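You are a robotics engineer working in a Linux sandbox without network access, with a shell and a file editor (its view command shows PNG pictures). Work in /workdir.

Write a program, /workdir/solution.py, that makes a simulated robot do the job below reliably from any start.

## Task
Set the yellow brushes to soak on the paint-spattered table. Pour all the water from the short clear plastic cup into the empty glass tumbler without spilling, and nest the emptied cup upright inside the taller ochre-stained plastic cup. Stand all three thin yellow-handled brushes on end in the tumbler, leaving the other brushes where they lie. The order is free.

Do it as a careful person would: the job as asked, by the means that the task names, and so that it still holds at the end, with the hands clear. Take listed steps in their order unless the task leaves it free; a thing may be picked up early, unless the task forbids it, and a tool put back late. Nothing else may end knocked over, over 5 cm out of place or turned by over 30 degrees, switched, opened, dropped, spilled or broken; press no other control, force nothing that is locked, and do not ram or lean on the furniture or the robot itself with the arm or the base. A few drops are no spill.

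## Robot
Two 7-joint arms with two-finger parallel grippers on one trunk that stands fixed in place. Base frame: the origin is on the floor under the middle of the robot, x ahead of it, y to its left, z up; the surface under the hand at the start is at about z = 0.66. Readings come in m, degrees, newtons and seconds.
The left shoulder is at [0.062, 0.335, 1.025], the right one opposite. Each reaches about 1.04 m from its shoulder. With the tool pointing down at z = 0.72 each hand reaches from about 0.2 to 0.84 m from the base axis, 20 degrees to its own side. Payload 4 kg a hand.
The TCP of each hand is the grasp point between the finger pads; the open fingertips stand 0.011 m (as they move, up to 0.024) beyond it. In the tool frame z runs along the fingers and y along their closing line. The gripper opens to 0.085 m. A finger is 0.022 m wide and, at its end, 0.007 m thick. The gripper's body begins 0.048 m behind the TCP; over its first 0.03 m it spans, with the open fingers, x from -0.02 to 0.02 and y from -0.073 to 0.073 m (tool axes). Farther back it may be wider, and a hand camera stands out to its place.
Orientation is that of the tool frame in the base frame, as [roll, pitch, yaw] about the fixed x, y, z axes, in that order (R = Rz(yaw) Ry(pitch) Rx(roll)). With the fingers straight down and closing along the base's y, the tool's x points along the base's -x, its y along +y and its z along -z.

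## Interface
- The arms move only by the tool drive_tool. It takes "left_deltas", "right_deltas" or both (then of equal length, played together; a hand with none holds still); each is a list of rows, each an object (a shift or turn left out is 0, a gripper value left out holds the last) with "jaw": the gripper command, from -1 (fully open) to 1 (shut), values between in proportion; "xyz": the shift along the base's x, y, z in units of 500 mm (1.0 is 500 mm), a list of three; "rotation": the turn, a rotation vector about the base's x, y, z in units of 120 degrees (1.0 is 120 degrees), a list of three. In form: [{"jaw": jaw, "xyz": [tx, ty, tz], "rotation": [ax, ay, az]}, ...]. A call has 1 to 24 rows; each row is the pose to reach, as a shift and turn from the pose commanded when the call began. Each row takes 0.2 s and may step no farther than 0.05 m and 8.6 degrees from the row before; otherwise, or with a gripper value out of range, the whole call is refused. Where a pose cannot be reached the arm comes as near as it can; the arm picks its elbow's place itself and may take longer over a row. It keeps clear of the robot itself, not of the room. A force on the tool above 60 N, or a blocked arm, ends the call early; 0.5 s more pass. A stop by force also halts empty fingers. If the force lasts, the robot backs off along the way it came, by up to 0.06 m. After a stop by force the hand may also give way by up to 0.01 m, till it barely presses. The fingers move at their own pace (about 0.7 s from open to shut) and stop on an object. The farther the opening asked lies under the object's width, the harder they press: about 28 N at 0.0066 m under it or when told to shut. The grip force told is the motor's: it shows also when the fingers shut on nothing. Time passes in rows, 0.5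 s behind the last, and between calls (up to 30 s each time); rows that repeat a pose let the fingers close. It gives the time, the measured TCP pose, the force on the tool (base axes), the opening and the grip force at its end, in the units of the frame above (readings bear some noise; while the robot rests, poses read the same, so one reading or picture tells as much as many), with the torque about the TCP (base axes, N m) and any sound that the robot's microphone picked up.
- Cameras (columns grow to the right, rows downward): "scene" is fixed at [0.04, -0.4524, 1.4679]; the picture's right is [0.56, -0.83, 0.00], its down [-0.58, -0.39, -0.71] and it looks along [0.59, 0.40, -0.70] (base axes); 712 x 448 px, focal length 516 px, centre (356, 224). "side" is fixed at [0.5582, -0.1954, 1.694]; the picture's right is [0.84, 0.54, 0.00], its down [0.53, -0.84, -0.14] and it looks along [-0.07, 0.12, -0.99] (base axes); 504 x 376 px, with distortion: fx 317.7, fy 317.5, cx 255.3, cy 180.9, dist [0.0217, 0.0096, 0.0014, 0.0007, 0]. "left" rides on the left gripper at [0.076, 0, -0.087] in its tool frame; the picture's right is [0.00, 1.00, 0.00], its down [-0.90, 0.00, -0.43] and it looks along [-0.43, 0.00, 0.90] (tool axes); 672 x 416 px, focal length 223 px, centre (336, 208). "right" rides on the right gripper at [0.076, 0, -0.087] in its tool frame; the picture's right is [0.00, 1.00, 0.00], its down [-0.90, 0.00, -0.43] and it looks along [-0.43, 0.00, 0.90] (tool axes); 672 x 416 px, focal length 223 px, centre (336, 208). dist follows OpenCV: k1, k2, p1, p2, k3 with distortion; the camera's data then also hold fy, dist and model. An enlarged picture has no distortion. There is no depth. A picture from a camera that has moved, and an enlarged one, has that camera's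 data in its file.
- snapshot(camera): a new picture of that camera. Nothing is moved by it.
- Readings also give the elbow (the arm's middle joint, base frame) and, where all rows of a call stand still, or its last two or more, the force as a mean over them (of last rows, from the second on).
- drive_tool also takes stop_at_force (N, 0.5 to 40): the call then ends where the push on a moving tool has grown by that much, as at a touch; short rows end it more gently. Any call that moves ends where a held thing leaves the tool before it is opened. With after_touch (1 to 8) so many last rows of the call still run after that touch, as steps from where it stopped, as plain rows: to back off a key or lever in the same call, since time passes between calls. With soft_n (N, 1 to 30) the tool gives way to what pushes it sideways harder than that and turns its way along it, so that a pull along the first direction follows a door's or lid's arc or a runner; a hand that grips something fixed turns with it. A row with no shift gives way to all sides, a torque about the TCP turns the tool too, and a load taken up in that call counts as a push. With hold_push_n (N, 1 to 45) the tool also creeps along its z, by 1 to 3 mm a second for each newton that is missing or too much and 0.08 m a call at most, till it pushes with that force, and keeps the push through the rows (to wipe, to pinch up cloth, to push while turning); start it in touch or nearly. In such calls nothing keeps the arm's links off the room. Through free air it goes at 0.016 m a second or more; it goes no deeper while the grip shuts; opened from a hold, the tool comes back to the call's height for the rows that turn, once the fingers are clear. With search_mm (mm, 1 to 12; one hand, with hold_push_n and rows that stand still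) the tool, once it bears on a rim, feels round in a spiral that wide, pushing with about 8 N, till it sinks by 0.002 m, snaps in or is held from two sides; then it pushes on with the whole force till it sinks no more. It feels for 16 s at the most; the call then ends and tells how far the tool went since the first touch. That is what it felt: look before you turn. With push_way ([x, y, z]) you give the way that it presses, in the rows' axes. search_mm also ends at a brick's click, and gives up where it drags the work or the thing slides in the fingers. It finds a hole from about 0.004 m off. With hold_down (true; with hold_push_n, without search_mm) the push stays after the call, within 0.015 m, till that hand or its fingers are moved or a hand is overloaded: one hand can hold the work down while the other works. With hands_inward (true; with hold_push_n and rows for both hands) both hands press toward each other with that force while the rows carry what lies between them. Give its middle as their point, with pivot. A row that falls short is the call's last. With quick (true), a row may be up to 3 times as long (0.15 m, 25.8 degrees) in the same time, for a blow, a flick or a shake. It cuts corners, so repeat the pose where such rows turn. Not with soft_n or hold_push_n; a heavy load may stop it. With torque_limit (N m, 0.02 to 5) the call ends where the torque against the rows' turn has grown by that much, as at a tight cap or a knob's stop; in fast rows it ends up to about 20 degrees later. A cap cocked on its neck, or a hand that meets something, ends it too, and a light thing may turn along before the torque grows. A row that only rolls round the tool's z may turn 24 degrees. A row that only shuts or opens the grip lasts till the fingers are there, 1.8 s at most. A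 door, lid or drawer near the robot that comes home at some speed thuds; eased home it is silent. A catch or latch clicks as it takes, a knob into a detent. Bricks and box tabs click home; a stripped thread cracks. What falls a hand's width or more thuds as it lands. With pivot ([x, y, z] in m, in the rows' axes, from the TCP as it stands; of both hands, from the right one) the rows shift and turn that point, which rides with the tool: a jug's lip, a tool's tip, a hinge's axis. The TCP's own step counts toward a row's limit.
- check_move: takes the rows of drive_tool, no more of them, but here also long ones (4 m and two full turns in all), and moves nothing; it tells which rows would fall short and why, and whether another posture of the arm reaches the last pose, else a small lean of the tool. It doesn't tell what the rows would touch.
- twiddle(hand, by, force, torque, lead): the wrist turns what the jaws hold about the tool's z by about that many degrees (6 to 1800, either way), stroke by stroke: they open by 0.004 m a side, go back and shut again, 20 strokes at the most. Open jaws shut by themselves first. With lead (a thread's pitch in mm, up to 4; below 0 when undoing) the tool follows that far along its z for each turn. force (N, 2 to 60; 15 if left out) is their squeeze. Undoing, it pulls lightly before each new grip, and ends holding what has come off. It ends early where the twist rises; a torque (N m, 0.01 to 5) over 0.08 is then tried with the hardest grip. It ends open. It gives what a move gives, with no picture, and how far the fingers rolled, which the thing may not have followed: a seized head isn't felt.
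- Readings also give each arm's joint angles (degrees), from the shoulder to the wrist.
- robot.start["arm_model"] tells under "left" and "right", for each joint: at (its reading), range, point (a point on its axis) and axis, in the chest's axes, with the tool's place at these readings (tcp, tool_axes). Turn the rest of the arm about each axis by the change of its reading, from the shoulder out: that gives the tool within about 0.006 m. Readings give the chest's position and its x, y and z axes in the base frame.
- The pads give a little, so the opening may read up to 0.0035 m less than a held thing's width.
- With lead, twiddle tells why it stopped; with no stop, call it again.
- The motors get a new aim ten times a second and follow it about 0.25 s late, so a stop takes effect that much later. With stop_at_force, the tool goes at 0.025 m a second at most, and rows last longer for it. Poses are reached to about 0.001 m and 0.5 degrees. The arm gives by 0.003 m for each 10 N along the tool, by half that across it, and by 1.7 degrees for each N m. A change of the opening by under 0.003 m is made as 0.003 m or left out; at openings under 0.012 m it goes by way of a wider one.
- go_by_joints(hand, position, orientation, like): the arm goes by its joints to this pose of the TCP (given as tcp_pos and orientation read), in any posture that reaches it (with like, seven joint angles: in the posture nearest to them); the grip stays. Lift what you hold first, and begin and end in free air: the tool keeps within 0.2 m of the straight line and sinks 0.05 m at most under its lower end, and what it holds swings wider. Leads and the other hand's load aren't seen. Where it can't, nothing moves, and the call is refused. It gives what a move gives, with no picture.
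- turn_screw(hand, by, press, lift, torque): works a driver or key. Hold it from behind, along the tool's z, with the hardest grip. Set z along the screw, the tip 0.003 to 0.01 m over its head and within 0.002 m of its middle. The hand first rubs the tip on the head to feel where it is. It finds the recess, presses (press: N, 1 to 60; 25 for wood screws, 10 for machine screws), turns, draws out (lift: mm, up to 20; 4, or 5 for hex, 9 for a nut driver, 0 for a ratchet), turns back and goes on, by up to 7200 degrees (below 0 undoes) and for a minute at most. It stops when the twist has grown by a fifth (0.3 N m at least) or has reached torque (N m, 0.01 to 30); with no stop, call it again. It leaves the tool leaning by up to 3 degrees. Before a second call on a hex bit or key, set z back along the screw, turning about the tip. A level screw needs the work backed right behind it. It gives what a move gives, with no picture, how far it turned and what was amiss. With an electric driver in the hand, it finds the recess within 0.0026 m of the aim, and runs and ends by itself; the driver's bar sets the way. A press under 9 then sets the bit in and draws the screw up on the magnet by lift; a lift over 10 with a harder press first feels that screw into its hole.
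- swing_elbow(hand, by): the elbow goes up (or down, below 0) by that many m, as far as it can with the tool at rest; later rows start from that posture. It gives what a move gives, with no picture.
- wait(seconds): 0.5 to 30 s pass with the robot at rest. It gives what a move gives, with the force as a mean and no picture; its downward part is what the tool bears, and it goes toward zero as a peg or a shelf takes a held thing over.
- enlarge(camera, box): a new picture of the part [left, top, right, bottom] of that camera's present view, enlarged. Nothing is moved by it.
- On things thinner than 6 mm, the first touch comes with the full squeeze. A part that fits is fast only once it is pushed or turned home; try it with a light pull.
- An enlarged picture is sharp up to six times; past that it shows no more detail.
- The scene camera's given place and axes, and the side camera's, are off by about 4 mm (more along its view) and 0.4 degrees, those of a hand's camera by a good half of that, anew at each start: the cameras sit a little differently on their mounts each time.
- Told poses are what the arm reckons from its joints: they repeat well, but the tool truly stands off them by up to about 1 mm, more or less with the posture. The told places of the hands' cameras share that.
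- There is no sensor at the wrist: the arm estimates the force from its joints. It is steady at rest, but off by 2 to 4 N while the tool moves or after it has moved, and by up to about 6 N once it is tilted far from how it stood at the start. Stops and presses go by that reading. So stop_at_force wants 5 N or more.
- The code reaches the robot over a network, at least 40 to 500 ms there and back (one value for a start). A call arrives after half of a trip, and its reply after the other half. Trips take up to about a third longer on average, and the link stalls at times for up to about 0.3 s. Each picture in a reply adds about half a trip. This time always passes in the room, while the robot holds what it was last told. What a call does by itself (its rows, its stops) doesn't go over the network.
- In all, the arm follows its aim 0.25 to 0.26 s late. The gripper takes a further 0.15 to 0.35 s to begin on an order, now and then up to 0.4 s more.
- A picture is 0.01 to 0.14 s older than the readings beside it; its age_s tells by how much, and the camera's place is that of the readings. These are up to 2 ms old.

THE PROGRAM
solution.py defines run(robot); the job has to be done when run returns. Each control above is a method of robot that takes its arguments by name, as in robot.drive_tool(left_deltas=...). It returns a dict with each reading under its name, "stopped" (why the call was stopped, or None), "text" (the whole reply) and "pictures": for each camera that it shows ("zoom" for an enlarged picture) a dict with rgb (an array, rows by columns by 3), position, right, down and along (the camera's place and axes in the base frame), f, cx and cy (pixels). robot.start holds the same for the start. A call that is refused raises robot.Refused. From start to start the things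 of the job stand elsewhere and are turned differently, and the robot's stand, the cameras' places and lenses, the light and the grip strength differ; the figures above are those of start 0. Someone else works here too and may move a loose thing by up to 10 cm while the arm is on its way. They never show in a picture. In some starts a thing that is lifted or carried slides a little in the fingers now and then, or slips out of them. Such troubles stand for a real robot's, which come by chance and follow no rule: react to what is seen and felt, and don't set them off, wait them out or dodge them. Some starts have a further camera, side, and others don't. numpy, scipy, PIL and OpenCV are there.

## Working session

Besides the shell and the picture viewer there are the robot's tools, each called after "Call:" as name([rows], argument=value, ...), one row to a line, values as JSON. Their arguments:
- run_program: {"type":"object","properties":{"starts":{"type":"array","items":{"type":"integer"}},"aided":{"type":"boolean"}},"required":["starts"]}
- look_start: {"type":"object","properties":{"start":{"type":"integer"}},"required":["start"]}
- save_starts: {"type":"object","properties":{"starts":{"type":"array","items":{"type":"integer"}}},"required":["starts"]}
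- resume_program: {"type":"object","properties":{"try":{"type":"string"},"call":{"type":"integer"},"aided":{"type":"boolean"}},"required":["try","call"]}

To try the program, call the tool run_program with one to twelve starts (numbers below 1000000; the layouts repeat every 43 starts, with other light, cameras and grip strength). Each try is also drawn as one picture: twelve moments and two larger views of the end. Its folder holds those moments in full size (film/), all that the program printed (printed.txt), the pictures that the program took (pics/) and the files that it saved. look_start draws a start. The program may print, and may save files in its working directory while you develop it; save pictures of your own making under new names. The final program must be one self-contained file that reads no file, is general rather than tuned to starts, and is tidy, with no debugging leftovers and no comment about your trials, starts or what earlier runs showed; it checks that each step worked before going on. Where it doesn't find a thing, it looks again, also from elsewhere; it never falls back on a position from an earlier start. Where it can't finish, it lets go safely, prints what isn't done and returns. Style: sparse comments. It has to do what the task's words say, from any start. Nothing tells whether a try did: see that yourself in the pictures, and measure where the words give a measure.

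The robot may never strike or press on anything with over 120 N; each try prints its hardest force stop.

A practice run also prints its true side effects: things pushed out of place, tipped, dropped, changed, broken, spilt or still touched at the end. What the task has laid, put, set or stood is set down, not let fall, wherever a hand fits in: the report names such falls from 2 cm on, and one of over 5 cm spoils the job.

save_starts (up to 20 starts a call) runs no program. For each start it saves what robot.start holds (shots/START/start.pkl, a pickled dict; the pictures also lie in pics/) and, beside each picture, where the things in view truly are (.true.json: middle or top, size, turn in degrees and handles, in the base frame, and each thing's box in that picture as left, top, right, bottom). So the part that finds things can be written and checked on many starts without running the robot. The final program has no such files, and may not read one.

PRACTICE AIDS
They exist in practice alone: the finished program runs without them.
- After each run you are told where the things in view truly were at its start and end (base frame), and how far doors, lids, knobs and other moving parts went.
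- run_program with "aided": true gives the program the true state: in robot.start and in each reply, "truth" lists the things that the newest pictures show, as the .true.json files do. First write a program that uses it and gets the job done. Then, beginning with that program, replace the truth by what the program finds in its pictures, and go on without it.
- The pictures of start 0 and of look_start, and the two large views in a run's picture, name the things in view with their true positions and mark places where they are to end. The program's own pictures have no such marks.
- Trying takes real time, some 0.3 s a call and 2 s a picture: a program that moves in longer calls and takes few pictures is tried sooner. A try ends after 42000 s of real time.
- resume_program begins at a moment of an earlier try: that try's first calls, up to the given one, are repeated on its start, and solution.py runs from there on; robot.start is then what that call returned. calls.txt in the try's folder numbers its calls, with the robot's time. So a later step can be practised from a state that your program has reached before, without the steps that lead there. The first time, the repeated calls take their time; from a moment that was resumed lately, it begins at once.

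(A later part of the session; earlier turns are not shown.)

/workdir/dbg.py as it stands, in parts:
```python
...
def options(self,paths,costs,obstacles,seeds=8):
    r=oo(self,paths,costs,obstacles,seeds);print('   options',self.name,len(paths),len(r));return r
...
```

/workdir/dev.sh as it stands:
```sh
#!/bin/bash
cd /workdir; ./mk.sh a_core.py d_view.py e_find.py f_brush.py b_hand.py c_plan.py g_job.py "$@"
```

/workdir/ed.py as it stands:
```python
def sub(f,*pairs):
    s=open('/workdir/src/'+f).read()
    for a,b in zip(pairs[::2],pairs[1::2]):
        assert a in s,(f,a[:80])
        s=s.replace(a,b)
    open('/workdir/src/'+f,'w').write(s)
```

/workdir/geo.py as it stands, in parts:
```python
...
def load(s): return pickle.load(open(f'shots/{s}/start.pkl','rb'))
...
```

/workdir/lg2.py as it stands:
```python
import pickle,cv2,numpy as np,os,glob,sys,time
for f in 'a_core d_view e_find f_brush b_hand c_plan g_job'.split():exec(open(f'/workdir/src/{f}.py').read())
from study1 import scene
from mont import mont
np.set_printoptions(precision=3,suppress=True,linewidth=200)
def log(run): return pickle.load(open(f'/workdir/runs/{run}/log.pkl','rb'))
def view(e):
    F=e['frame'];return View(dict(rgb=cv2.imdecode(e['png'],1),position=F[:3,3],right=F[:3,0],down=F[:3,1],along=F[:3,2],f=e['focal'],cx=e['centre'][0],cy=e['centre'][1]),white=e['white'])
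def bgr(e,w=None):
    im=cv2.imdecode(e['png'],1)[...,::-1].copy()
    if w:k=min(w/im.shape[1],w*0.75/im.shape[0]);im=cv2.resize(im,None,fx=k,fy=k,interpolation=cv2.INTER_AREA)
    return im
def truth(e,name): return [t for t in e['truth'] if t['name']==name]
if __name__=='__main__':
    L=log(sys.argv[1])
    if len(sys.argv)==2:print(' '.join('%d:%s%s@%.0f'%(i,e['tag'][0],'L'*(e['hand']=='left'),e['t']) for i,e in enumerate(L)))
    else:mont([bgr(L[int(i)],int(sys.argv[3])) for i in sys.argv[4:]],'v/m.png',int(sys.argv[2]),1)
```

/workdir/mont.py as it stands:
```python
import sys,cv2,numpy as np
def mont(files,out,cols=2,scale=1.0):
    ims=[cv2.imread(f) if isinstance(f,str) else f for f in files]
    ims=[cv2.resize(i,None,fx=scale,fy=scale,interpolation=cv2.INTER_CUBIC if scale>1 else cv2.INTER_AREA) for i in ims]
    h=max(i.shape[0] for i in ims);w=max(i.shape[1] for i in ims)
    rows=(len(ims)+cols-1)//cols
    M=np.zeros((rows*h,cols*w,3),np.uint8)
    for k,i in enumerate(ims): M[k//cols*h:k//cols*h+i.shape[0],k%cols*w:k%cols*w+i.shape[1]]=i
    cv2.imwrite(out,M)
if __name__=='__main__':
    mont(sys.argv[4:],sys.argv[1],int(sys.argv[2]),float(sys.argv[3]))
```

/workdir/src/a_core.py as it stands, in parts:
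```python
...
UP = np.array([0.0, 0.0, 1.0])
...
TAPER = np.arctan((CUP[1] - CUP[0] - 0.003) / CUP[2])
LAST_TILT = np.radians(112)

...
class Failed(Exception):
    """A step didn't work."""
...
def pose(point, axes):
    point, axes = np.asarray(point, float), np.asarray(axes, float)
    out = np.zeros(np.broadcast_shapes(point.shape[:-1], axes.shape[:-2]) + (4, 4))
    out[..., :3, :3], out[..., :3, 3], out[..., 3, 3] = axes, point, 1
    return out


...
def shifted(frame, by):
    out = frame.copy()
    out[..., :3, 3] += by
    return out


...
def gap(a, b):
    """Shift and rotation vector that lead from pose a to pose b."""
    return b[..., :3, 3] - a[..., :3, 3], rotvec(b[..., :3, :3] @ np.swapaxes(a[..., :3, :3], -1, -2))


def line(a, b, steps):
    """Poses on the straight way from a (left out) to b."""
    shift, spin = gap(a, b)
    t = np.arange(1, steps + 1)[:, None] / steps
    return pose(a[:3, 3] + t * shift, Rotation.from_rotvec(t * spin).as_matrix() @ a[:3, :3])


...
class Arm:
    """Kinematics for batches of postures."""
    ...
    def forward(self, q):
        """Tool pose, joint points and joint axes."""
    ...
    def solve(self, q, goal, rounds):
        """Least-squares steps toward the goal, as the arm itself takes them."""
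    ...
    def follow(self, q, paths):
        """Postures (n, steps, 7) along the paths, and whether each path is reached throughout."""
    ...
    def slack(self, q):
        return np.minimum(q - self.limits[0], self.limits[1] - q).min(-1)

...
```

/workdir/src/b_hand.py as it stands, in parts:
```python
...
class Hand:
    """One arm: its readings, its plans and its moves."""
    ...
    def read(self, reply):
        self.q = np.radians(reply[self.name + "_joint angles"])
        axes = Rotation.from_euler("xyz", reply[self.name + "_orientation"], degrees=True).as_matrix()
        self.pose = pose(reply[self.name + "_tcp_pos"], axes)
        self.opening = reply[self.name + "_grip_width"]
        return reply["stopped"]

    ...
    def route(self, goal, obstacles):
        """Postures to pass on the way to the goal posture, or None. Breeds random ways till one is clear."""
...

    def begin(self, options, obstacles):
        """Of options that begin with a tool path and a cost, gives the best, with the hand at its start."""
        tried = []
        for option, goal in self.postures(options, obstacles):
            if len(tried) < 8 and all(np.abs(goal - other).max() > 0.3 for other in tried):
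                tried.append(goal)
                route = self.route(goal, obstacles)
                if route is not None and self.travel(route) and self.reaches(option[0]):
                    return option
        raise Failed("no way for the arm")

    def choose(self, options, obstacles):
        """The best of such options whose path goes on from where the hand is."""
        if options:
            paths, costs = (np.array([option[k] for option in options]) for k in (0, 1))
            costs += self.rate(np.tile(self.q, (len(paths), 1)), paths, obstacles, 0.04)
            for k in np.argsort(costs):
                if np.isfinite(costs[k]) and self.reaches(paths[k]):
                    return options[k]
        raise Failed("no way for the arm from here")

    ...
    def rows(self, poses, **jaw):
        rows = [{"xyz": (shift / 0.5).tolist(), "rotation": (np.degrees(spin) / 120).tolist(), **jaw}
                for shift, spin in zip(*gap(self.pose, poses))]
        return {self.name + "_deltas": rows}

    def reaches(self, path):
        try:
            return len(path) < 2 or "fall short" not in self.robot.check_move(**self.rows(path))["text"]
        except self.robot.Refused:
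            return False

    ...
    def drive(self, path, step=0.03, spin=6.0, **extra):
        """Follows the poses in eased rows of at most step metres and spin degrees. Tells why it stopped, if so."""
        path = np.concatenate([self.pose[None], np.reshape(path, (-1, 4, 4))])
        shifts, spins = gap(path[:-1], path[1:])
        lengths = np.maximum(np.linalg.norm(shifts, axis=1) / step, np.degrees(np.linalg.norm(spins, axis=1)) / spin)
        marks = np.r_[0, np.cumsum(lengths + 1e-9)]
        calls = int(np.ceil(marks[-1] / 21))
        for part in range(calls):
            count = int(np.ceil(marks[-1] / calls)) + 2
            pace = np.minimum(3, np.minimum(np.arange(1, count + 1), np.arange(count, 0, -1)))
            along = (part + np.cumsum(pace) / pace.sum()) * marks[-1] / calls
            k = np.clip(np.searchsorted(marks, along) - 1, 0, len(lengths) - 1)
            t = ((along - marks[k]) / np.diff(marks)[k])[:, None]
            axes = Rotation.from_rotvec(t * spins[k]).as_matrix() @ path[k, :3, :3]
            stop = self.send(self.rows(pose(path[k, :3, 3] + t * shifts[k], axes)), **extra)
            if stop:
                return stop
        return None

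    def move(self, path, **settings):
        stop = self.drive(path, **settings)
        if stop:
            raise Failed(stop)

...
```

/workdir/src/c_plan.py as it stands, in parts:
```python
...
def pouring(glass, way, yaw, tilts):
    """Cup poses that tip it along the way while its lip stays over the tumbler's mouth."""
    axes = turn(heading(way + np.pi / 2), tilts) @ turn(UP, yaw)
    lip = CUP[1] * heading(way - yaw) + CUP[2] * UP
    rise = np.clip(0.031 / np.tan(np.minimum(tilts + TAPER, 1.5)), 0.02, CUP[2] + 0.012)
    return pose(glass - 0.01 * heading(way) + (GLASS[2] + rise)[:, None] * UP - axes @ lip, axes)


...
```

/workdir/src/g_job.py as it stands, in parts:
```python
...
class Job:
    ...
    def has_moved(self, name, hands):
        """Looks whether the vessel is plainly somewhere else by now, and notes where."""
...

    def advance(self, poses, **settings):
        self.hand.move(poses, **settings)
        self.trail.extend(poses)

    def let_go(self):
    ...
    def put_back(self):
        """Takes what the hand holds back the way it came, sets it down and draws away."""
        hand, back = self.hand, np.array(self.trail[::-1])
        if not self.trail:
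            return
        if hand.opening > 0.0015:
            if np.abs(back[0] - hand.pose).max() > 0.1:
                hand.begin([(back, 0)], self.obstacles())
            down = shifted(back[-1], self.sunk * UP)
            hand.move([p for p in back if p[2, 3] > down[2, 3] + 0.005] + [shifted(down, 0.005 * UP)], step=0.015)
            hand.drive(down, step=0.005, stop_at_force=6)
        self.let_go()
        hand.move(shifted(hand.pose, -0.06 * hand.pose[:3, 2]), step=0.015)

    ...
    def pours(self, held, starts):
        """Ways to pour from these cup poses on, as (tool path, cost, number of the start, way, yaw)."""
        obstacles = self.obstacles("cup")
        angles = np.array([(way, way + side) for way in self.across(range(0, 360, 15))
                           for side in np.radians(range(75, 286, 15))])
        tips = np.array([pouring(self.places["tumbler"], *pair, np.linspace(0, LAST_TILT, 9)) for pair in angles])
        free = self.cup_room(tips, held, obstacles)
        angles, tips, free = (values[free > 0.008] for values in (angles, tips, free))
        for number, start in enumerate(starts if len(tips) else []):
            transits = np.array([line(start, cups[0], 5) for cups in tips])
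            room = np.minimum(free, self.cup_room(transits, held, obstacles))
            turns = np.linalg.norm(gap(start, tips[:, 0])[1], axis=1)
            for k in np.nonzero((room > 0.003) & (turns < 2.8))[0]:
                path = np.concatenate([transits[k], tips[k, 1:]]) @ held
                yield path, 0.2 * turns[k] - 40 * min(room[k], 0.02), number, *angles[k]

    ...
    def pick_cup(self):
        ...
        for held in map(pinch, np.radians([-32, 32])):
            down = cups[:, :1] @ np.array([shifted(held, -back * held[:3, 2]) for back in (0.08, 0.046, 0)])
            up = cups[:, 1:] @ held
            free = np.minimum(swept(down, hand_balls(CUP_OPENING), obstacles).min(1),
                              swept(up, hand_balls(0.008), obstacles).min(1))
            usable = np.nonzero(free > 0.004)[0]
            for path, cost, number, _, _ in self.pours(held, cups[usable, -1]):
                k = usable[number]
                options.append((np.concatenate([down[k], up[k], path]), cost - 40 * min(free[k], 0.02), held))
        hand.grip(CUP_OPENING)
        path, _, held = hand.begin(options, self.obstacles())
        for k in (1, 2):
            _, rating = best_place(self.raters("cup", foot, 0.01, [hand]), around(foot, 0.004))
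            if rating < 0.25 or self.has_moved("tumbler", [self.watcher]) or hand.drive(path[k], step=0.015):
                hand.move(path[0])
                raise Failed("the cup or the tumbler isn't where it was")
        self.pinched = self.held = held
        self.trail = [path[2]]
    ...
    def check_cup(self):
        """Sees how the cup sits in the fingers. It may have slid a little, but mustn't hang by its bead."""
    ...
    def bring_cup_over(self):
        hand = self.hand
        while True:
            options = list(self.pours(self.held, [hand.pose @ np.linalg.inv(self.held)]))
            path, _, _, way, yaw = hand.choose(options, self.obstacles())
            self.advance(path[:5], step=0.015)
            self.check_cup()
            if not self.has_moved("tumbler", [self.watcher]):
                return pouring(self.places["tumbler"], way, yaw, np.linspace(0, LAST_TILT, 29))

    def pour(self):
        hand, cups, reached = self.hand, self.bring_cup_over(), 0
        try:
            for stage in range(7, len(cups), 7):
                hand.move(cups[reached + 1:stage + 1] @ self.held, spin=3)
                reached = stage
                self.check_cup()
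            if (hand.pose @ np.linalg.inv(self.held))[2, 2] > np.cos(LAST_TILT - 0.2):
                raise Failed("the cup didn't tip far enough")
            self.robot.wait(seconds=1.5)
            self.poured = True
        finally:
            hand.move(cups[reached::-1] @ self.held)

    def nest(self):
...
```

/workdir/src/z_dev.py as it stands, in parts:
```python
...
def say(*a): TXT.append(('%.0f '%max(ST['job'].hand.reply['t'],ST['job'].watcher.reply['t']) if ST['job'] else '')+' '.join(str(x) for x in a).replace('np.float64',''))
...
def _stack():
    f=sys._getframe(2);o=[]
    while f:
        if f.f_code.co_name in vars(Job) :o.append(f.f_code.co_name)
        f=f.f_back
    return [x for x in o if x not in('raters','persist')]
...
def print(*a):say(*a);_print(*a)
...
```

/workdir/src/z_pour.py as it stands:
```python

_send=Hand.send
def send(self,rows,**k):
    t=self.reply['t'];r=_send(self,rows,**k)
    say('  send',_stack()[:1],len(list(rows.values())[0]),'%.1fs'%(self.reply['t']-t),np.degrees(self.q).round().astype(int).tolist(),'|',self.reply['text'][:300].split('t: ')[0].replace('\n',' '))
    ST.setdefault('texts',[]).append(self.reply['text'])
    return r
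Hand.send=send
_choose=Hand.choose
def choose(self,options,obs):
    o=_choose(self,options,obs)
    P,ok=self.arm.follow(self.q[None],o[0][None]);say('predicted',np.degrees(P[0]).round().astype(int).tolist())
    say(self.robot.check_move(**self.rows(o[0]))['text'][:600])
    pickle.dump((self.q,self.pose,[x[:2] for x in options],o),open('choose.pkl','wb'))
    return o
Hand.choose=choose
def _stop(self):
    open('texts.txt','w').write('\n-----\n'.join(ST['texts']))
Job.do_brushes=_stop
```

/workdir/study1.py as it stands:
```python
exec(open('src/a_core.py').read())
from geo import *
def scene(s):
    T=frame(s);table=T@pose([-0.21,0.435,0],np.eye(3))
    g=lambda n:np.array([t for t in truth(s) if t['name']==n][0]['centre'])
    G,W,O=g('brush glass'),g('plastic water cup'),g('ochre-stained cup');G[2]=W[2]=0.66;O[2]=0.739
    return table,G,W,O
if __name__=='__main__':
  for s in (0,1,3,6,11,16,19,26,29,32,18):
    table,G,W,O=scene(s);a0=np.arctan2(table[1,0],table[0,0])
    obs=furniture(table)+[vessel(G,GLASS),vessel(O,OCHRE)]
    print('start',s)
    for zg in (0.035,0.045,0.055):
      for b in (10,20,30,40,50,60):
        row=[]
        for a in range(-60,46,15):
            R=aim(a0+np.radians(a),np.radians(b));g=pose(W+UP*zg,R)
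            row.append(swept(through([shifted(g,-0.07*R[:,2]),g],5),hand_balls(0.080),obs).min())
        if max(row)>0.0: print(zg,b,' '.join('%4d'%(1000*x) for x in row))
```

```bash
cd /workdir && for s in 49 52; do sed -n '/begin right \[.pick_cup/,$p' runs/027_start$s/say.txt | grep -v best_place | grep -v fit_held | cut -c1-700; echo; done; python3 - <<'EOF'
T=open('runs/027_start49/texts.txt').read().split('\n-----\n')
for t in T[8:11]:print(t[:900]);print('--')
EOF
```

```text
80 begin right ['pick_cup'] 301 cost -1.03 (min -1.16) [66, 48, 47, 118, 98, -9, 18] 1.3s
83   send ['pick_cup'] 5 3.0s [62, 52, 44, 116, 80, -9, 36] | 
86   send ['pick_cup'] 6 3.0s [62, 61, 48, 112, 69, -16, 43] | 
87   send ['pick_cup'] 1 1.5s [62, 61, 48, 112, 69, -16, 42] | 
90   send ['advance'] 5 2.2s [59, 55, 44, 112, 78, -10, 38] | 
93   send ['advance'] 10 3.2s [74, 50, 63, 112, 116, -24, 0] | 
93 predicted [[64, 42, 49, 115, 109, -14, 22], [47, 35, 28, 115, 98, -6, 49], [32, 34, 13, 115, 83, -5, 80], [28, 35, 12, 113, 91, -12, 83], [25, 36, 12, 110, 99, -20, 86], [39, 35, 20, 112, 104, -7, 80], [44, 39, 14, 113, 104, 13, 80], [56, 45, 20, 112, 95, 24, 86], [65, 52, 22, 109, 86, 37, 92], [71, 59, 23, 104, 80, 49, 98], [76, 67, 24, 98, 76, 60, 104], [79, 76, 25, 91, 74, 70, 110], [80, 86, 28, 84, 73, 79, 115]]
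93 every row is in reach
97   send ['advance'] 11 4.5s [5, 37, -16, 110, 132, -5, 60] | 
102   send ['pour'] 12 4.5s [55, 42, 31, 114, 131, 3, 49] | 
105   send ['pour'] 12 3.6s [92, 75, 71, 110, 127, -12, 34] | 
110   send ['pour'] 12 4.9s [102, 98, 80, 99, 162, -28, -4] | 
112   send ['pour'] 12 1.8s [102, 99, 80, 98, 165, -29, -6] | 
112 SHORT ['pour'] [-16.7  27.4  -2.2] [-23.5 -13.7   0.1] [102.  99.  80.  98. 165. -29.  -6.]
114   send ['pour'] 14 1.6s [102, 99, 80, 98, 165, -29, -6] | 
114 REFUSED drive_tool row 1 steps farther than a row can; nothing moved
114 Stopped: row 1 steps farther than a row can; nothing moved
118   send ['give_up'] 19 4.6s [69, 50, 62, 111, 113, -23, 5] | 
122   send ['give_up'] 14 3.6s [61, 51, 47, 112, 99, -12, 18] | 
125   send ['give_up'] 14 3.5s [62, 61, 48, 112, 69, -16, 43] | 
128   send ['let_go'] 3 2.2s [61, 60, 47, 112, 71, -15, 42] | 
130   send ['give_up'] 7 2.2s [61, 48, 40, 117, 87, -5, 30] | 
130 Not done: pouring the water
130 Not done: nesting the cup
130 Not done: standing the brushes

71 begin right ['pick_cup'] 211 cost -1.07 (min -1.16) [72, 54, 57, 114, 102, -18, 11] 1.1s
74   send ['pick_cup'] 5 2.3s [66, 56, 50, 112, 94, -15, 19] | 
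76   send ['pick_cup'] 6 2.4s [61, 61, 47, 108, 83, -15, 29] | 
77   send ['pick_cup'] 1 1.4s [61, 61, 47, 108, 82, -15, 29] | 
79   send ['advance'] 5 1.9s [62, 58, 48, 108, 95, -15, 18] | 
82   send ['advance'] 10 2.9s [75, 54, 66, 108, 117, -28, -4] | 
82 predicted [[61, 42, 46, 113, 105, -15, 32], [41, 36, 25, 113, 89, -12, 71], [34, 37, 24, 110, 94, -24, 85], [29, 40, 23, 104, 104, -36, 92], [25, 43, 22, 95, 113, -48, 97], [34, 39, 25, 102, 114, -32, 99], [38, 39, 18, 108, 104, -10, 112], [39, 40, 6, 112, 114, 15, 103], [50, 44, 8, 114, 111, 32, 103], [60, 50, 11, 113, 105, 46, 105], [68, 58, 13, 110, 99, 58, 107], [74, 67, 16, 105, 94, 69, 110], [78, 78, 18, 99, 90, 78, 114]]
82 every row is in reach
87   send ['advance'] 16 5.0s [6, 43, -8, 95, 136, -33, 83] | 
91   send ['pour'] 12 3.8s [33, 38, 11, 106, 146, -9, 70] | 
94   send ['pour'] 12 3.3s [75, 52, 47, 113, 138, 4, 62] | 
98   send ['pour'] 12 3.4s [102, 89, 77, 110, 132, -11, 48] | 
101   send ['pour'] 12 3.0s [102, 89, 74, 109, 163, -10, 18] | 
101 SHORT ['pour'] [-21.7  20.7  -2.1] [-17.9 -18.   -0.2] [102.  89.  74. 109. 163. -10.  18.]
102   send ['pour'] 14 1.4s [102, 89, 74, 109, 163, -10, 17] | 
102 REFUSED drive_tool row 1 steps farther than a row can; nothing moved
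102 Stopped: row 1 steps farther than a row can; nothing moved
107   send ['give_up'] 21 4.9s [70, 53, 65, 107, 115, -28, 1] | 
110   send ['give_up'] 14 3.4s [65, 56, 54, 108, 104, -19, 10] | 
114   send ['give_up'] 14 3.4s [60, 60, 44, 108, 79, -12, 34] | 
115   send ['let_go'] 3 1.6s [59, 59, 43, 108, 81, -11, 32] | 
117   send ['give_up'] 7 1.9s [66, 53, 49, 113, 101, -12, 13] | 
117 Not done: pouring the water
117 Not done: nesting the cup
117 Not done: standing the brushes

t: 105.3
left_tcp_pos: [0.4245, 0.2224, 1.2054]
left_orientation: [179.9, 39.5, 114.8]
left_ft_force: [1.3, 0.4, 0.0]
left_moment: [-0.11, 0.34, -0.35]
left_grip_width: 0.0853
left_grasp_force: 0.1
left_joint angles: [-101.3, 14.3, -104.2, 92.0, -21.9, 73.9, -113.1]
left_elbow: [0.0281, 0.4241, 1.4338]
right_tcp_pos: [0.5807, -0.0813, 0.8332]
right_orientation: [-125.4, 20.2, -124.4]
right_ft_force: [2.3, -0.4, -0.7]
right_moment: [-0.11, 0.18, -0.16]
right_grip_width: 0.0088
right_grasp_force: 43.6
right_joint angles: [91.7, 75.2, 71.2, 109.7, 126.6, -12.2, 34.3]
right_elbow: [0.0569, 0.078, 1.1271]
right joints allow a turn about the tool's z of: [230.0, -180.0]
chest position: [0.0, -0.0, 1.0247]
chest axes: [[1.0, 0.0, 0.0], [0.0, 1.0, 0.0], [0.0, 0.0, 1.0]]
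--
t: 110.2
left_tcp_pos: [0.4245, 0.2224, 1.2054]
left_orientation: [179.9, 39.5, 114.8]
left_ft_force: [1.3, 0.5, -0.1]
left_moment: [-0.12, 0.33, -0.36]
left_grip_width: 0.0853
left_grasp_force: 0.0
left_joint angles: [-101.3, 14.3, -104.2, 92.0, -21.9, 73.9, -113.1]
left_elbow: [0.0281, 0.4241, 1.4338]
right_tcp_pos: [0.5667, -0.0561, 0.846]
right_orientation: [-101.0, 6.6, -118.7]
right_ft_force: [0.9, -2.7, -0.8]
right_moment: [0.01, -0.06, 0.08]
right_grip_width: 0.0088
right_grasp_force: 43.9
right_joint angles: [101.6, 98.5, 80.1, 99.0, 162.2, -28.3, -3.9]
right_elbow: [-0.0131, 0.079, 0.9561]
right joints allow a turn about the tool's z of: [0.0, -190.0]
chest position: [0.0, -0.0, 1.0247]
chest axes: [[1.0, 0.0, 0.0], [0.0, 1.0, 0.0], [0.0, 0.0, 1.0]]
--
t: 112.0
left_tcp_pos: [0.4245, 0.2224, 1.2054]
left_orientation: [179.9, 39.5, 114.8]
left_ft_force: [1.2, 0.4, 0.0]
left_moment: [-0.11, 0.33, -0.35]
left_grip_width: 0.0853
left_grasp_force: 0.1
left_joint angles: [-101.3, 14.3, -104.2, 92.0, -21.9, 73.9, -113.1]
left_elbow: [0.0281, 0.4241, 1.4338]
right_tcp_pos: [0.5668, -0.0555, 0.846]
right_orientation: [-100.1, 6.1, -118.6]
right_ft_force: [0.9, -2.6, -0.9]
right_moment: [-0.06, -0.2, 0.3]
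right_grip_width: 0.0088
right_grasp_force: 43.9
right_joint angles: [101.7, 98.9, 79.7, 98.5, 164.6, -28.8, -6.0]
right_elbow: [-0.0129, 0.078, 0.9529]
right hand out of reach, approached as far as the arm can: row 3 (row 3: the arm would meet the robot's body; short by 0.005 m and 4.0 degrees)
right joints allow a turn about the tool's z of: [0.0, -190.0]
chest position: [0.0, -0.0, 1.0247]
chest axes: [[1.0, 0.0, 0.0], [0.0, 1.0, 0.0], [0.0,
--
```

```bash
cd /workdir && cat > t37.py <<'EOF'
from lg2 import *
st=pickle.load(open('shots/0/start.pkl','rb'))
import glob
print(sorted(int(os.path.basename(d)) for d in glob.glob('shots/*')))
def fine(path,n):
    return np.concatenate([line(a,b,n) for a,b in zip(path[:-1],path[1:])])
for s,real in((49,[[5, 37, -16, 110, 132, -5, 60],[55, 42, 31, 114, 131, 3, 49],[92, 75, 71, 110, 127, -12, 34],[102, 98, 80, 99, 162, -28, -4]]),(52,[[6, 43, -8, 95, 136, -33, 83],[33, 38, 11, 106, 146, -9, 70],[75, 52, 47, 113, 138, 4, 62],[102, 89, 77, 110, 132, -11, 48]])):
    q,P,opts,o=pickle.load(open(f'runs/027_start{s}/choose.pkl','rb'))
    arm=Arm(pickle.load(open('shots/6/start.pkl','rb')),'right')
    print(s,np.abs(arm.forward(q)[0]-P).max())
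    path=np.concatenate([P[None],o[0]])
    print('real',real)
    for n in(1,2,3,6,20):
        Q,ok=arm.follow(q[None],fine(path,n)[None])
        print(n,ok,np.degrees(Q[0,[5*n-1,7*n-1,9*n-1,11*n-1,13*n-1]]).round().astype(int).tolist())
EOF
python3 t37.py
```

```text
[0, 1, 2, 3, 4, 5, 6, 7, 8, 9, 10, 11, 12, 13, 14, 15, 16, 17, 18, 19, 20, 21, 22, 23, 24, 25, 26, 27, 28, 29, 30, 31, 32]
49 0.0008531107797838111
real [[5, 37, -16, 110, 132, -5, 60], [55, 42, 31, 114, 131, 3, 49], [92, 75, 71, 110, 127, -12, 34], [102, 98, 80, 99, 162, -28, -4]]
1 [ True] [[25, 36, 13, 110, 99, -20, 86], [43, 39, 13, 113, 104, 13, 80], [65, 51, 21, 109, 87, 37, 92], [75, 67, 23, 98, 76, 60, 104], [80, 86, 27, 84, 73, 80, 115]]
2 [ True] [[30, 37, 20, 110, 96, -25, 88], [40, 39, 8, 113, 102, 16, 83], [59, 50, 13, 108, 90, 43, 92], [71, 66, 16, 98, 81, 66, 102], [76, 84, 21, 84, 78, 85, 114]]
3 [ True] [[30, 37, 20, 110, 96, -25, 88], [39, 39, 7, 113, 102, 17, 84], [58, 50, 11, 108, 90, 45, 92], [70, 66, 15, 98, 81, 67, 102], [76, 84, 20, 84, 78, 86, 114]]
6 [False] [[31, 37, 22, 110, 95, -26, 88], [63, 45, 43, 114, 69, -7, 108], [82, 61, 50, 109, 62, 14, 107], [89, 75, 47, 99, 57, 42, 114], [91, 93, 46, 85, 55, 64, 124]]
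20 [ True] [[32, 37, 24, 110, 95, -26, 88], [63, 45, 43, 114, 69, -7, 108], [82, 61, 50, 109, 62, 14, 107], [89, 75, 46, 99, 57, 42, 114], [91, 93, 46, 85, 55, 64, 124]]
52 0.0006905591924742105
real [[6, 43, -8, 95, 136, -33, 83], [33, 38, 11, 106, 146, -9, 70], [75, 52, 47, 113, 138, 4, 62], [102, 89, 77, 110, 132, -11, 48]]
1 [ True] [[25, 43, 22, 95, 113, -48, 98], [38, 39, 18, 108, 104, -10, 112], [50, 44, 8, 114, 111, 32, 103], [68, 58, 13, 110, 99, 58, 107], [78, 78, 18, 99, 90, 78, 114]]
2 [ True] [[26, 44, 24, 95, 112, -49, 98], [40, 39, 21, 108, 101, -11, 114], [42, 44, -3, 114, 110, 38, 107], [60, 57, 3, 110, 102, 66, 109], [71, 76, 9, 99, 95, 86, 114]]
3 [ True] [[27, 44, 27, 96, 110, -50, 99], [43, 40, 25, 109, 98, -14, 116], [82, 59, 59, 115, 44, -11, 153], [100, 84, 70, 112, 35, 4, 149], [107, 105, 69, 100, 33, 29, 147]]
6 [ True] [[29, 45, 29, 96, 109, -52, 100], [45, 40, 28, 109, 96, -16, 117], [82, 60, 60, 115, 48, -12, 148], [100, 84, 69, 112, 39, 5, 144], [107, 103, 67, 100, 37, 30, 143]]
20 [ True] [[30, 45, 31, 96, 108, -53, 100], [47, 41, 31, 109, 95, -17, 117], [82, 60, 61, 115, 50, -12, 146], [100, 83, 69, 112, 42, 5, 142], [106, 103, 66, 100, 39, 31, 141]]
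```

```bash
cd /workdir && cat mock.py && cat > t38.py <<'EOF'
from lg2 import *
arm=Arm(pickle.load(open('shots/6/start.pkl','rb')),'right')
for s in(49,52):
    q,P,opts,o=pickle.load(open(f'runs/027_start{s}/choose.pkl','rb'))
    paths=np.array([x[0] for x in opts])
    Q,ok=arm.follow(np.tile(q,(len(paths),1)),paths)
    Q=np.concatenate([np.tile(q,(len(paths),1,1)),Q],1);paths=np.concatenate([np.tile(P,(len(paths),1,1,1)),paths],1)
    mid=arm.forward((Q[:,1:]+Q[:,:-1])/2)[0]
    dev=np.linalg.norm(mid[...,:3,3]-(paths[:,1:,:3,3]+paths[:,:-1,:3,3])/2,axis=-1)
    rot=np.linalg.norm(gap(paths[:,:-1],mid)[1]-gap(paths[:,:-1],paths[:,1:])[1]/2,axis=-1)
    sl=arm.slack(Q).min(1)
    for k in np.nonzero(ok&(sl>0.05))[0][:12]:
        print(s,'cost %.2f slack %.2f minq6 %.0f'%(opts[k][1],sl[k],np.degrees(np.abs(Q[k,5:,5]).min())),'dev',(1000*dev[k]).round().astype(int),'rot',np.degrees(rot[k]).round().astype(int),'step',np.degrees(np.abs(np.diff(Q[k],axis=0)).max(1)).round().astype(int))
EOF
python3 t38.py
```

```text
import numpy as np,copy
from scipy.spatial.transform import Rotation
from geo import load,truth
class Refused(Exception):pass
class Mock:
    Refused=Refused
    def __init__(s,n,ns):
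        s.ns=ns;s.start=load(n);s.start['truth']=truth(n);s.st={k:v for k,v in s.start.items() if k!='pictures'}
        s.arm={h:ns['Arm'](s.start,h) for h in('left','right')};s.q={h:s.arm[h].zero.copy() for h in s.arm};s.log=[];s.calls=0
    def rep(s):
        s.calls+=1
        for h in s.arm:
            T=s.arm[h].forward(s.q[h])[0]
            s.st[h+'_tcp_pos']=T[:3,3].tolist();s.st[h+'_orientation']=Rotation.from_matrix(T[:3,:3]).as_euler('xyz',degrees=True).tolist();s.st[h+'_joint angles']=np.degrees(s.q[h]).tolist()
        d=dict(s.st);d['pictures']=dict(s.start['pictures'],zoom=s.start['pictures']['right']);return d
    def drive_tool(s,left_deltas=None,right_deltas=None,**k):
        for h,rows in(('left',left_deltas),('right',right_deltas)):
            if not rows:continue
            assert len(rows)<=24
            T=s.arm[h].forward(s.q[h])[0];last=T
            for r in rows:
                G=s.ns['pose'](T[:3,3]+0.5*np.array(r['xyz']),Rotation.from_rotvec(np.radians(120*np.array(r['rotation']))).as_matrix()@T[:3,:3])
                a,b=s.ns['gap'](last,G);assert np.linalg.norm(a)<=0.05 and np.degrees(np.linalg.norm(b))<=8.6,(a,b);last=G
                s.q[h]=s.arm[h].solve(s.q[h],G,3);s.st['t']+=0.2;s.log.append((h,s.q[h]))
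                if s.arm[h].slack(s.q[h])<0.03: print('LIMIT',h,np.degrees(s.q[h]).round())
                if 'jaw' in r:s.st[h+'_grip_width']=0.0425*(1-r['jaw'])
        return s.rep()
    def go_by_joints(s,hand,position,orientation,like):
        s.q[hand]=np.radians(like);s.st['t']+=1.5;s.log.append((hand,s.q[hand]));return s.rep()
    def snapshot(s,camera):r=s.rep();return {k:r[k] for k in('pictures','truth')}
    def enlarge(s,camera,box):return s.snapshot(camera)
    def check_move(s,**k):return {'text':''}
    def wait(s,seconds):return s.rep()
if __name__=='__main__':
    import sys,runpy,time
    ns=runpy.run_path('solution.py')
    for n in sys.argv[1:]:
        t=time.time();m=Mock(int(n),ns);ns['run'](m);print('start',n,'cpu %.1f'%(time.time()-t),'calls',m.calls,'t %.0f'%m.st['t'])
49 cost -0.22 slack 0.51 minq6 8 dev [3 5 2 1 2 4 3 3 2 2 2 2 2] rot [1 1 0 0 0 1 0 0 0 0 0 0 0] step [22 27 30  8  9 14 21 13 12 12 11 10 10]
49 cost -0.17 slack 0.32 minq6 12 dev [ 6  8  2  2  3  2 10  3  3  3  2  2  2] rot [1 1 0 0 0 0 1 0 0 0 0 0 0] step [29 36 13 11 11 17 30 20 16 14 12 10  9]
49 cost -0.17 slack 0.52 minq6 6 dev [10 10  4  4  4  3  3  4  4  3  2  2  2] rot [1 1 0 0 0 0 0 0 0 0 0 0 0] step [37 42 17 13 13 15 20 16 15 12 10 10 10]
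49 cost -0.06 slack 0.13 minq6 4 dev [15  8  6  5  5  3  3  6  9 10  8  4  2] rot [2 1 0 0 0 0 0 1 1 1 1 1 0] step [45 35 16 15 15 13 17 17 20 17 18 19 17]
49 cost -0.12 slack 0.17 minq6 13 dev [14  8  5  5  5  2  6  7  5  4  4  3  3] rot [2 1 0 0 0 0 1 0 1 1 1 0 0] step [43 34 15 15 15 17 25 31 25 20 18 15 11]
52 cost -0.28 slack 0.11 minq6 17 dev [3 4 2 1 1 8 7 8 4 2 1 1 1] rot [0 1 0 0 0 1 1 1 1 0 0 0 0] step [22 29 30  9  8 24 19 16 14 11 10  9  9]
52 cost -0.23 slack 0.43 minq6 5 dev [1 2 2 1 0 3 9 3 2 2 2 2 2] rot [0 0 0 0 0 0 1 0 0 0 0 0 0] step [15 18 21 21  9 15 18 10 14 14 13 11 10]
52 cost -0.22 slack 0.07 minq6 9 dev [ 5  6  2  2  2  4  4 10 10  5  2  1  1] rot [1 1 1 0 0 1 1 1 1 1 0 0 0] step [29 37 20 10 10 13 13 20 18 17 14 12 10]
52 cost -0.11 slack 0.25 minq6 20 dev [7 7 2 3 3 4 4 7 8 5 3 2 1] rot [1 1 0 0 0 1 1 1 1 1 0 0 0] step [37 42 13 12 11 12 13 17 15 14 13 12 10]
52 cost -0.12 slack 0.07 minq6 31 dev [11  6  4  4  4  4  4  5  6  5  3  2  2] rot [2 1 0 0 0 1 1 1 1 1 1 0 0] step [44 40 15 14 13 11 13 15 14 11 12 11 10]
52 cost -0.17 slack 0.54 minq6 10 dev [7 7 2 3 3 2 6 8 3 3 2 2 2] rot [1 1 0 0 0 0 1 1 0 0 0 0 0] step [36 39 14 12 12 15 23 25 16 14 12 11 10]
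52 cost -0.06 slack 0.09 minq6 6 dev [11  7  4  4  4  3  3  4  8 10  8  4  2] rot [2 1 0 0 0 0 0 1 1 1 1 1 0] step [44 38 15 14 14 14 18 14 18 16 20 19 16]
```

```bash
cd /workdir && python3 - <<'EOF'
from ed import sub
sub('b_hand.py',
'''    def begin(self, options, obstacles):''',
'''    def trace(self, path):
        """Follows poses in free air by the joints. Left to itself, the arm may twist its wrist into a limit."""
        for tool in path:
            q = self.arm.solve(self.q, tool, 3)
            halves = line(self.pose, tool, 2)
            postures, reached = self.arm.follow(np.array([(self.q + q) / 2, q]), halves[:, None])
            if not (reached.all() and self.arm.slack(q) > 0.02 and self.travel(postures[:, 0])):
                raise Failed("the arm can't go on")

    def begin(self, options, obstacles):''',
'''            stop = self.send(self.rows(pose(path[k, :3, 3] + t * shifts[k], axes)), **extra)
            if stop:
                return stop
''',
'''            poses = pose(path[k, :3, 3] + t * shifts[k], axes)
            stop = self.send(self.rows(poses), **extra)
            if stop or (np.linalg.norm(gap(self.pose, poses[-1]), axis=1) > (0.008, 0.06)).any():
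                return stop or "the arm fell short"
''',
'''            for k in np.argsort(costs):
                if np.isfinite(costs[k]) and self.reaches(paths[k]):
                    return options[k]
''',
'''            if np.isfinite(costs.min()):
                return options[np.argmin(costs)]
''')
sub('g_job.py',
'''    def advance(self, poses, **settings):
        self.hand.move(poses, **settings)
        self.trail.extend(poses)
''','''    def advance(self, poses, step):
        self.hand.move(poses, step=step)
        self.trail.extend(poses)
''',
'''            hand.move([p for p in back if p[2, 3] > down[2, 3] + 0.005] + [shifted(down, 0.005 * UP)], step=0.015)
''','''            heights = back[:, 2, 3] - down[2, 3]
            hand.trace(back[heights > 0.1])
            hand.move([*back[(heights > 0.005) & (heights <= 0.1)], shifted(down, 0.005 * UP)], step=0.015)
''',
'''                options.append((np.concatenate([down[k], up[k], path]), cost - 40 * min(free[k], 0.02), held))
''','''                cost += self.repeats * hand.random.random() - 40 * min(free[k], 0.02)
                options.append((np.concatenate([down[k], up[k], path]), cost, held))
''',
'''            self.advance(path[:5], step=0.015)
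            self.check_cup()
            if not self.has_moved("tumbler", [self.watcher]):
                return pouring(self.places["tumbler"], way, yaw, np.linspace(0, LAST_TILT, 29))
''','''            for tool in path[:5]:
                hand.trace([tool])
                self.trail.append(tool)
            self.check_cup()
            if not self.has_moved("tumbler", [self.watcher]):
                return pouring(self.places["tumbler"], way, yaw, TILTS)
''',
'''        hand, cups, reached = self.hand, self.bring_cup_over(), 0
        try:
            for stage in range(7, len(cups), 7):
                hand.move(cups[reached + 1:stage + 1] @ self.held, spin=3)
                reached = stage
                self.check_cup()
            if (hand.pose @ np.linalg.inv(self.held))[2, 2] > np.cos(LAST_TILT - 0.2):
''','''        hand, cups, passed = self.hand, self.bring_cup_over(), []
        try:
            for cup in cups[1:]:
                passed.append(hand.q)
                hand.trace([cup @ self.held])
                self.check_cup()
            if (hand.pose @ np.linalg.inv(self.held))[2, 2] > np.cos(TILTS[-1] - 0.2):
''',
'''            hand.move(cups[reached::-1] @ self.held)
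''','''            hand.travel(passed[::-1])
''',
'''*pair, np.linspace(0, LAST_TILT, 9))''','''*pair, TILTS)''')
sub('a_core.py','LAST_TILT = np.radians(112)','TILTS = np.radians(np.linspace(0, 112, 9))')
s=open('src/z_pour.py').read()
s+='''
_travel=Hand.travel
def travel(self,route):
    t=self.reply['t'];r=_travel(self,route)
    if len(self.load):say('  travel',_stack()[:1],len(route),r,'%.1fs'%(self.reply['t']-t),np.degrees(self.q).round().astype(int).tolist(),'off %.1f'%np.degrees(np.abs(self.q-route[-1]).max()),self.reply['text'].split('chest')[0].split(']')[-2:][0][:80].replace('\\n',' '))
    return r
Hand.travel=travel
'''
open('src/z_pour.py','w').write(s)
EOF
grep -n LAST_TILT src/*.py; ./dev.sh z_dev.py z_pour.py; OMP_NUM_THREADS=1 python3 sim.py none '[6]'
```

```text
src/x1.py:16:    tilts=np.linspace(0,LAST_TILT,9)
src/x1.py:45:    C=pouring(G,way,yaw,above,np.linspace(0,LAST_TILT,29))
src/x2.py:47:    cb=vessel_balls(CUP);hb=hand_balls(0.006);tilts=np.linspace(0,LAST_TILT,9)
src/x2.py:91:    C=pouring(G,way,yaw,0.02,np.linspace(0,LAST_TILT,29))
src/x2.py:95:    C=pouring(G,way,yaw,0.02,np.linspace(0,LAST_TILT,29))
6 none  OK 3 pp284 nt16 ph80 sh179 ph44 sh92 ph19 sh58 33s 
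```

Call:
run_program(starts=[49,52], aided=true)

```text
start 49: the program ran to its end; ended at 183 s after 129 calls; force stops 0; side effects: none; picture: runs/028_start49/film.png
truly, at the start (base frame, m): plastic water cup middle [0.602, -0.124, 0.699], turned 29.0 degrees; brush glass middle [0.559, -0.035, 0.71], turned -135.0 degrees; ochre-stained cup middle [0.675, -0.315, 0.796], turned -135.0 degrees; fine brush middle [0.368, -0.085, 0.663], turned -135.0 degrees; fine brush middle [0.409, -0.11, 0.663], turned -151.0 degrees; fine brush middle [0.459, -0.21, 0.663], turned -178.0 degrees; waterfall panel middle [0.536, -0.487, 1.274], turned -135.0 degrees; grape slat middle [0.699, 0.233, 0.98], turned -45.0 degrees; pale lily slat middle [0.636, 0.296, 0.981], turned -45.0 degrees; square-headed lily slat middle [0.576, 0.356, 0.982], turned -45.0 degrees; fine brush middle [0.709, -0.181, 0.849], turned 32.0 degrees; oval painted panel middle [0.798, -0.223, 1.15], turned -135.0 degrees; picture card middle [0.747, -0.155, 0.845], turned -135.0 degrees; coppered lily slat middle [0.518, 0.413, 0.979], turned -45.0 degrees; dark green pot lid middle [0.512, -0.402, 0.736], turned -137.0 degrees; red ochre pot lid middle [0.554, -0.36, 0.736], turned -134.0 degrees
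truly, at the end (base frame, m): plastic water cup middle [0.675, -0.314, 0.807], turned 7.0 degrees; brush glass middle [0.559, -0.035, 0.71], turned -135.0 degrees; ochre-stained cup middle [0.675, -0.315, 0.796], turned -135.0 degrees; fine brush middle [0.368, -0.085, 0.663], turned -135.0 degrees; fine brush middle [0.409, -0.11, 0.663], turned -151.0 degrees; fine brush middle [0.459, -0.21, 0.663], turned -178.0 degrees; fine brush middle [0.709, -0.181, 0.849], turned 32.0 degrees; violet pot lid middle [0.596, -0.318, 0.736], turned -136.0 degrees; fine brush middle [0.591, -0.347, 0.742], turned 50.0 degrees; red ochre pot lid middle [0.554, -0.36, 0.736], turned -134.0 degrees; green earth pot lid middle [0.638, -0.275, 0.736], turned -133.0 degrees; dark green pot lid middle [0.512, -0.402, 0.736], turned -137.0 degrees; picture card middle [0.747, -0.155, 0.845], turned -135.0 degrees; flesh pot lid middle [0.638, -0.36, 0.736], turned -133.0 degrees; fine brush middle [0.601, -0.399, 0.742], turned 51.0 degrees; violet paint pot middle [0.596, -0.318, 0.706], turned -136.0 degrees
Done: pouring the water
Done: nesting the cup
Not done: standing the brushes

start 52: the program ran to its end; ended at 167 s after 125 calls; force stops 0; side effects: none; picture: runs/028_start52/film.png
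truly, at the start (base frame, m): plastic water cup middle [0.616, -0.107, 0.699], turned -144.0 degrees; brush glass middle [0.547, -0.027, 0.71], turned 87.0 degrees; ochre-stained cup middle [0.675, -0.315, 0.796], turned -135.0 degrees; fine brush middle [0.364, -0.094, 0.663], turned -137.0 degrees; fine brush middle [0.407, -0.138, 0.663], turned -135.0 degrees; fine brush middle [0.489, -0.189, 0.663], turned -89.0 degrees; waterfall panel middle [0.536, -0.487, 1.274], turned -135.0 degrees; pale lily slat middle [0.636, 0.296, 0.981], turned -45.0 degrees; square-headed lily slat middle [0.576, 0.356, 0.982], turned -45.0 degrees; grape slat middle [0.699, 0.233, 0.98], turned -45.0 degrees; coppered lily slat middle [0.518, 0.413, 0.979], turned -45.0 degrees; dark green pot lid middle [0.512, -0.402, 0.736], turned -137.0 degrees; red ochre pot lid middle [0.554, -0.36, 0.736], turned -134.0 degrees; round painted panel middle [0.434, -0.598, 0.82], turned -135.0 degrees; fine brush middle [0.591, -0.347, 0.742], turned 50.0 degrees; burnt umber pot lid middle [0.554, -0.444, 0.736], turned -134.0 degrees
truly, at the end (base frame, m): plastic water cup middle [0.676, -0.314, 0.8], turned 165.0 degrees; brush glass middle [0.547, -0.027, 0.71], turned 87.0 degrees; ochre-stained cup middle [0.676, -0.314, 0.796], turned -135.0 degrees; fine brush middle [0.364, -0.094, 0.663], turned -137.0 degrees; fine brush middle [0.407, -0.138, 0.663], turned -135.0 degrees; fine brush middle [0.489, -0.189, 0.663], turned -89.0 degrees; fine brush middle [0.709, -0.181, 0.849], turned 32.0 degrees; picture card middle [0.747, -0.155, 0.845], turned -135.0 degrees; green earth pot lid middle [0.638, -0.275, 0.736], turned -133.0 degrees; violet pot lid middle [0.596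, -0.318, 0.736], turned -136.0 degrees; dark blue pot lid middle [0.692, -0.221, 0.736], turned -137.0 degrees; wicker basket middle [0.745, -0.163, 0.792], turned -133.0 degrees; fine brush middle [0.591, -0.347, 0.742], turned 50.0 degrees; fine brush middle [0.801, -0.2, 0.849], turned 44.0 degrees; red ochre pot lid middle [0.554, -0.36, 0.736], turned -134.0 degrees; oval painted panel middle [0.798, -0.223, 1.15], turned -135.0 degrees
Done: pouring the water
Done: nesting the cup
Not done: standing the brushes
```

```bash
cd /workdir && for s in 49; do sed -n '/begin right \[.pick_cup/,$p' runs/028_start$s/say.txt | grep -v best_place | cut -c1-420; echo; done; grep travel runs/028_start52/say.txt | cut -c1-90
```

```text
80 begin right ['pick_cup'] 299 cost -1.05 (min -1.16) [58, 44, 39, 121, 46, -8, 82] 1.2s
84   send ['pick_cup'] 5 3.1s [55, 49, 38, 118, 46, -11, 81] | 
86   send ['pick_cup'] 6 3.0s [53, 56, 38, 114, 44, -14, 81] | 
88   send ['pick_cup'] 1 1.5s [53, 56, 38, 114, 44, -14, 81] | 
88 fit_held_cup check_cup<pick_cup q0.40 w0.0084 sunk -1.8 err 1.1
90   send ['advance'] 5 2.2s [52, 52, 37, 115, 46, -11, 81] | 
90 fit_held_cup check_cup<pick_cup q0.42 w0.0084 sunk -1.7 err 0.4
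93   send ['advance'] 10 3.2s [45, 35, 19, 114, 50, 10, 84] | 
93 fit_held_cup check_cup<pick_cup q0.44 w0.0084 sunk -1.3 err 0.5
93 predicted [[44, 34, 19, 114, 52, 8, 85], [44, 34, 19, 115, 53, 6, 86], [43, 34, 19, 116, 55, 4, 88], [43, 34, 19, 116, 56, 2, 89], [42, 34, 19, 116, 58, 0, 91], [55, 37, 25, 113, 56, 13, 91], [65, 46, 31, 109, 57, 23, 88], [70, 54, 30, 102, 56, 36, 90], [74, 62, 29, 95, 54, 50, 95], [76, 69, 30, 87, 53, 62, 101], [78, 78, 31, 79, 54, 73, 107], [79, 87, 32, 72, 55, 83, 113], [79, 95, 35, 65, 58, 91, 120]]
93 every row is in reach
97   travel ['bring_cup_over'] 2 True 3.5s [44, 34, 19, 114, 52, 8, 85] off 0.6  right_elbow: [0.236, -0.1671, 1.3711
99   travel ['bring_cup_over'] 2 True 1.9s [43, 34, 18, 115, 53, 6, 87] off 0.9  right_elbow: [0.2381, -0.1711, 1.372
101   travel ['bring_cup_over'] 2 True 1.9s [43, 34, 18, 115, 55, 4, 88] off 1.2  right_elbow: [0.239, -0.1743, 1.3721
103   travel ['bring_cup_over'] 2 True 1.9s [43, 34, 19, 116, 57, 2, 89] off 0.3  right_elbow: [0.238, -0.172, 1.3721
104   travel ['bring_cup_over'] 2 True 1.9s [42, 34, 18, 116, 58, 0, 90] off 0.4  right_elbow: [0.2402, -0.176, 1.3719
104 fit_held_cup check_cup<bring_cup_over q0.44 w0.0084 sunk -1.4 err 1.4
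108   travel ['pour'] 2 True 4.0s [54, 37, 24, 113, 60, 14, 88] off 2.8  right_elbow: [0.2129, -0.129, 1.3609
108 fit_held_cup check_cup<pour q0.44 w0.0084 sunk -1.1 err 1.5
111   travel ['pour'] 2 True 2.8s [63, 46, 27, 109, 62, 25, 84] off 1.3  right_elbow: [0.202, -0.062, 1.317
111 fit_held_cup check_cup<pour q0.44 w0.0084 sunk -1.9 err 1.2
114   travel ['pour'] 2 True 3.0s [67, 53, 25, 102, 60, 40, 87] off 1.4  right_elbow: [0.196, -0.0209, 1.2768
114 fit_held_cup check_cup<pour q0.44 w0.0084 sunk -1.6 err 0.7
117   travel ['pour'] 2 True 2.9s [72, 61, 26, 95, 57, 52, 92] off 1.6  right_elbow: [0.1811, 0.018, 1.228
117 fit_held_cup check_cup<pour q0.42 w0.0084 sunk -1.6 err 0.7
120   travel ['pour'] 2 True 3.0s [74, 69, 26, 87, 56, 64, 98] off 0.5  right_elbow: [0.173, 0.046, 1.176
120 fit_held_cup check_cup<pour q0.42 w0.0084 sunk -1.6 err 1.1
123   travel ['pour'] 2 True 2.9s [76, 78, 28, 79, 56, 75, 105] off 0.9  right_elbow: [0.162, 0.0691, 1.1131
123 fit_held_cup check_cup<pour q0.44 w0.0084 sunk -1.6 err 1.1
126   travel ['pour'] 2 True 2.8s [77, 86, 29, 71, 59, 85, 112] off 1.2  right_elbow: [0.1621, 0.078, 1.0511
126 fit_held_cup check_cup<pour q0.40 w0.0084 sunk -1.0 err 0.6
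129   travel ['pour'] 2 True 2.9s [76, 94, 30, 64, 62, 94, 119] off 1.2  right_elbow: [0.164, 0.076, 0.9909
129 fit_held_cup check_cup<pour q0.41 w0.0084 sunk -0.9 err 0.9
143   travel ['pour'] 8 True 14.4s [43, 34, 20, 116, 62, -1, 86] off 4.1  right_elbow: [0.2381, -0.1719, 1.3722
143 fit_held_cup check_cup<nest q0.43 w0.0080 sunk -1.6 err 0.6
161   travel ['nest'] 3 True 17.7s [60, 35, 20, 121, 81, 50, 27] off 1.4  right_elbow: [0.1889, -0.1209, 1.3671
161 begin right ['nest'] 18 cost -1.77 (min -1.77) [60, 35, 20, 121, 81, 50, 27] 2.4s
161 fit_held_cup check_cup<nest q0.33 w0.0080 sunk -2.0 err 2.7
165   send ['nest'] 10 4.2s [44, 36, 23, 115, 88, 37, 35] | 
165 fit_held_cup check_cup<nest q0.39 w0.0080 sunk -1.2 err 1.5
168   send ['nest'] 8 2.8s [42, 38, 23, 120, 107, 36, 13] | 
168 fit_held_cup check_cup<nest q0.41 w0.0080 sunk -1.3 err 0.4
171   send ['nest'] 9 3.0s [27, 35, 20, 110, 76, 16, 54] | 
173   send ['let_go'] 3 2.1s [27, 35, 20, 110, 76, 16, 54] | 
175   send ['nest'] 8 2.3s [36, 24, 14, 118, 68, 29, 54] | 
183 begin right ['viewpoints'] 12 cost 0.00 (min 0.00) [37, 14, 13, 115, 35, 37, -52] 0.2s
183 Done: pouring the water
183 Done: nesting the cup
183 Not done: standing the brushes

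85   travel ['bring_cup_over'] 2 True 4.4s [52, 38, 36, 113, 100, -12, 46] off 2.3  right_
88   travel ['bring_cup_over'] 2 True 2.9s [35, 36, 20, 112, 91, -13, 75] off 1.4  right_e
90   travel ['bring_cup_over'] 2 True 2.2s [29, 37, 18, 109, 98, -23, 86] off 0.8  right_e
92   travel ['bring_cup_over'] 2 True 2.0s [25, 40, 18, 103, 109, -35, 90] off 0.9  right_
94   travel ['bring_cup_over'] 2 True 2.2s [22, 43, 17, 95, 116, -45, 95] off 0.3  right_e
97   travel ['pour'] 2 True 3.2s [31, 38, 20, 102, 118, -29, 96] off 0.6  right_elbow: [0.
100   travel ['pour'] 2 True 3.0s [34, 38, 12, 108, 111, -6, 106] off 1.3  right_elbow: [0
104   travel ['pour'] 2 True 3.3s [35, 40, 0, 112, 112, 19, 107] off 0.7  right_elbow: [0.
106   travel ['pour'] 2 True 2.9s [46, 44, 2, 114, 110, 35, 106] off 0.7  right_elbow: [0.
109   travel ['pour'] 2 True 2.7s [56, 50, 5, 113, 105, 50, 107] off 0.4  right_elbow: [0.
112   travel ['pour'] 2 True 2.6s [64, 58, 8, 110, 101, 62, 108] off 0.4  right_elbow: [0.
114   travel ['pour'] 2 True 2.5s [70, 67, 10, 105, 96, 73, 111] off 0.3  right_elbow: [0.
117   travel ['pour'] 2 True 2.4s [74, 77, 14, 99, 92, 82, 115] off 0.3  right_elbow: [0.1
132   travel ['pour'] 8 True 15.1s [21, 43, 16, 95, 118, -44, 94] off 1.5  right_elbow: [0
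144   travel ['nest'] 3 True 11.9s [56, 39, 16, 104, 56, 61, 25] off 0.9  right_elbow: [0.
```

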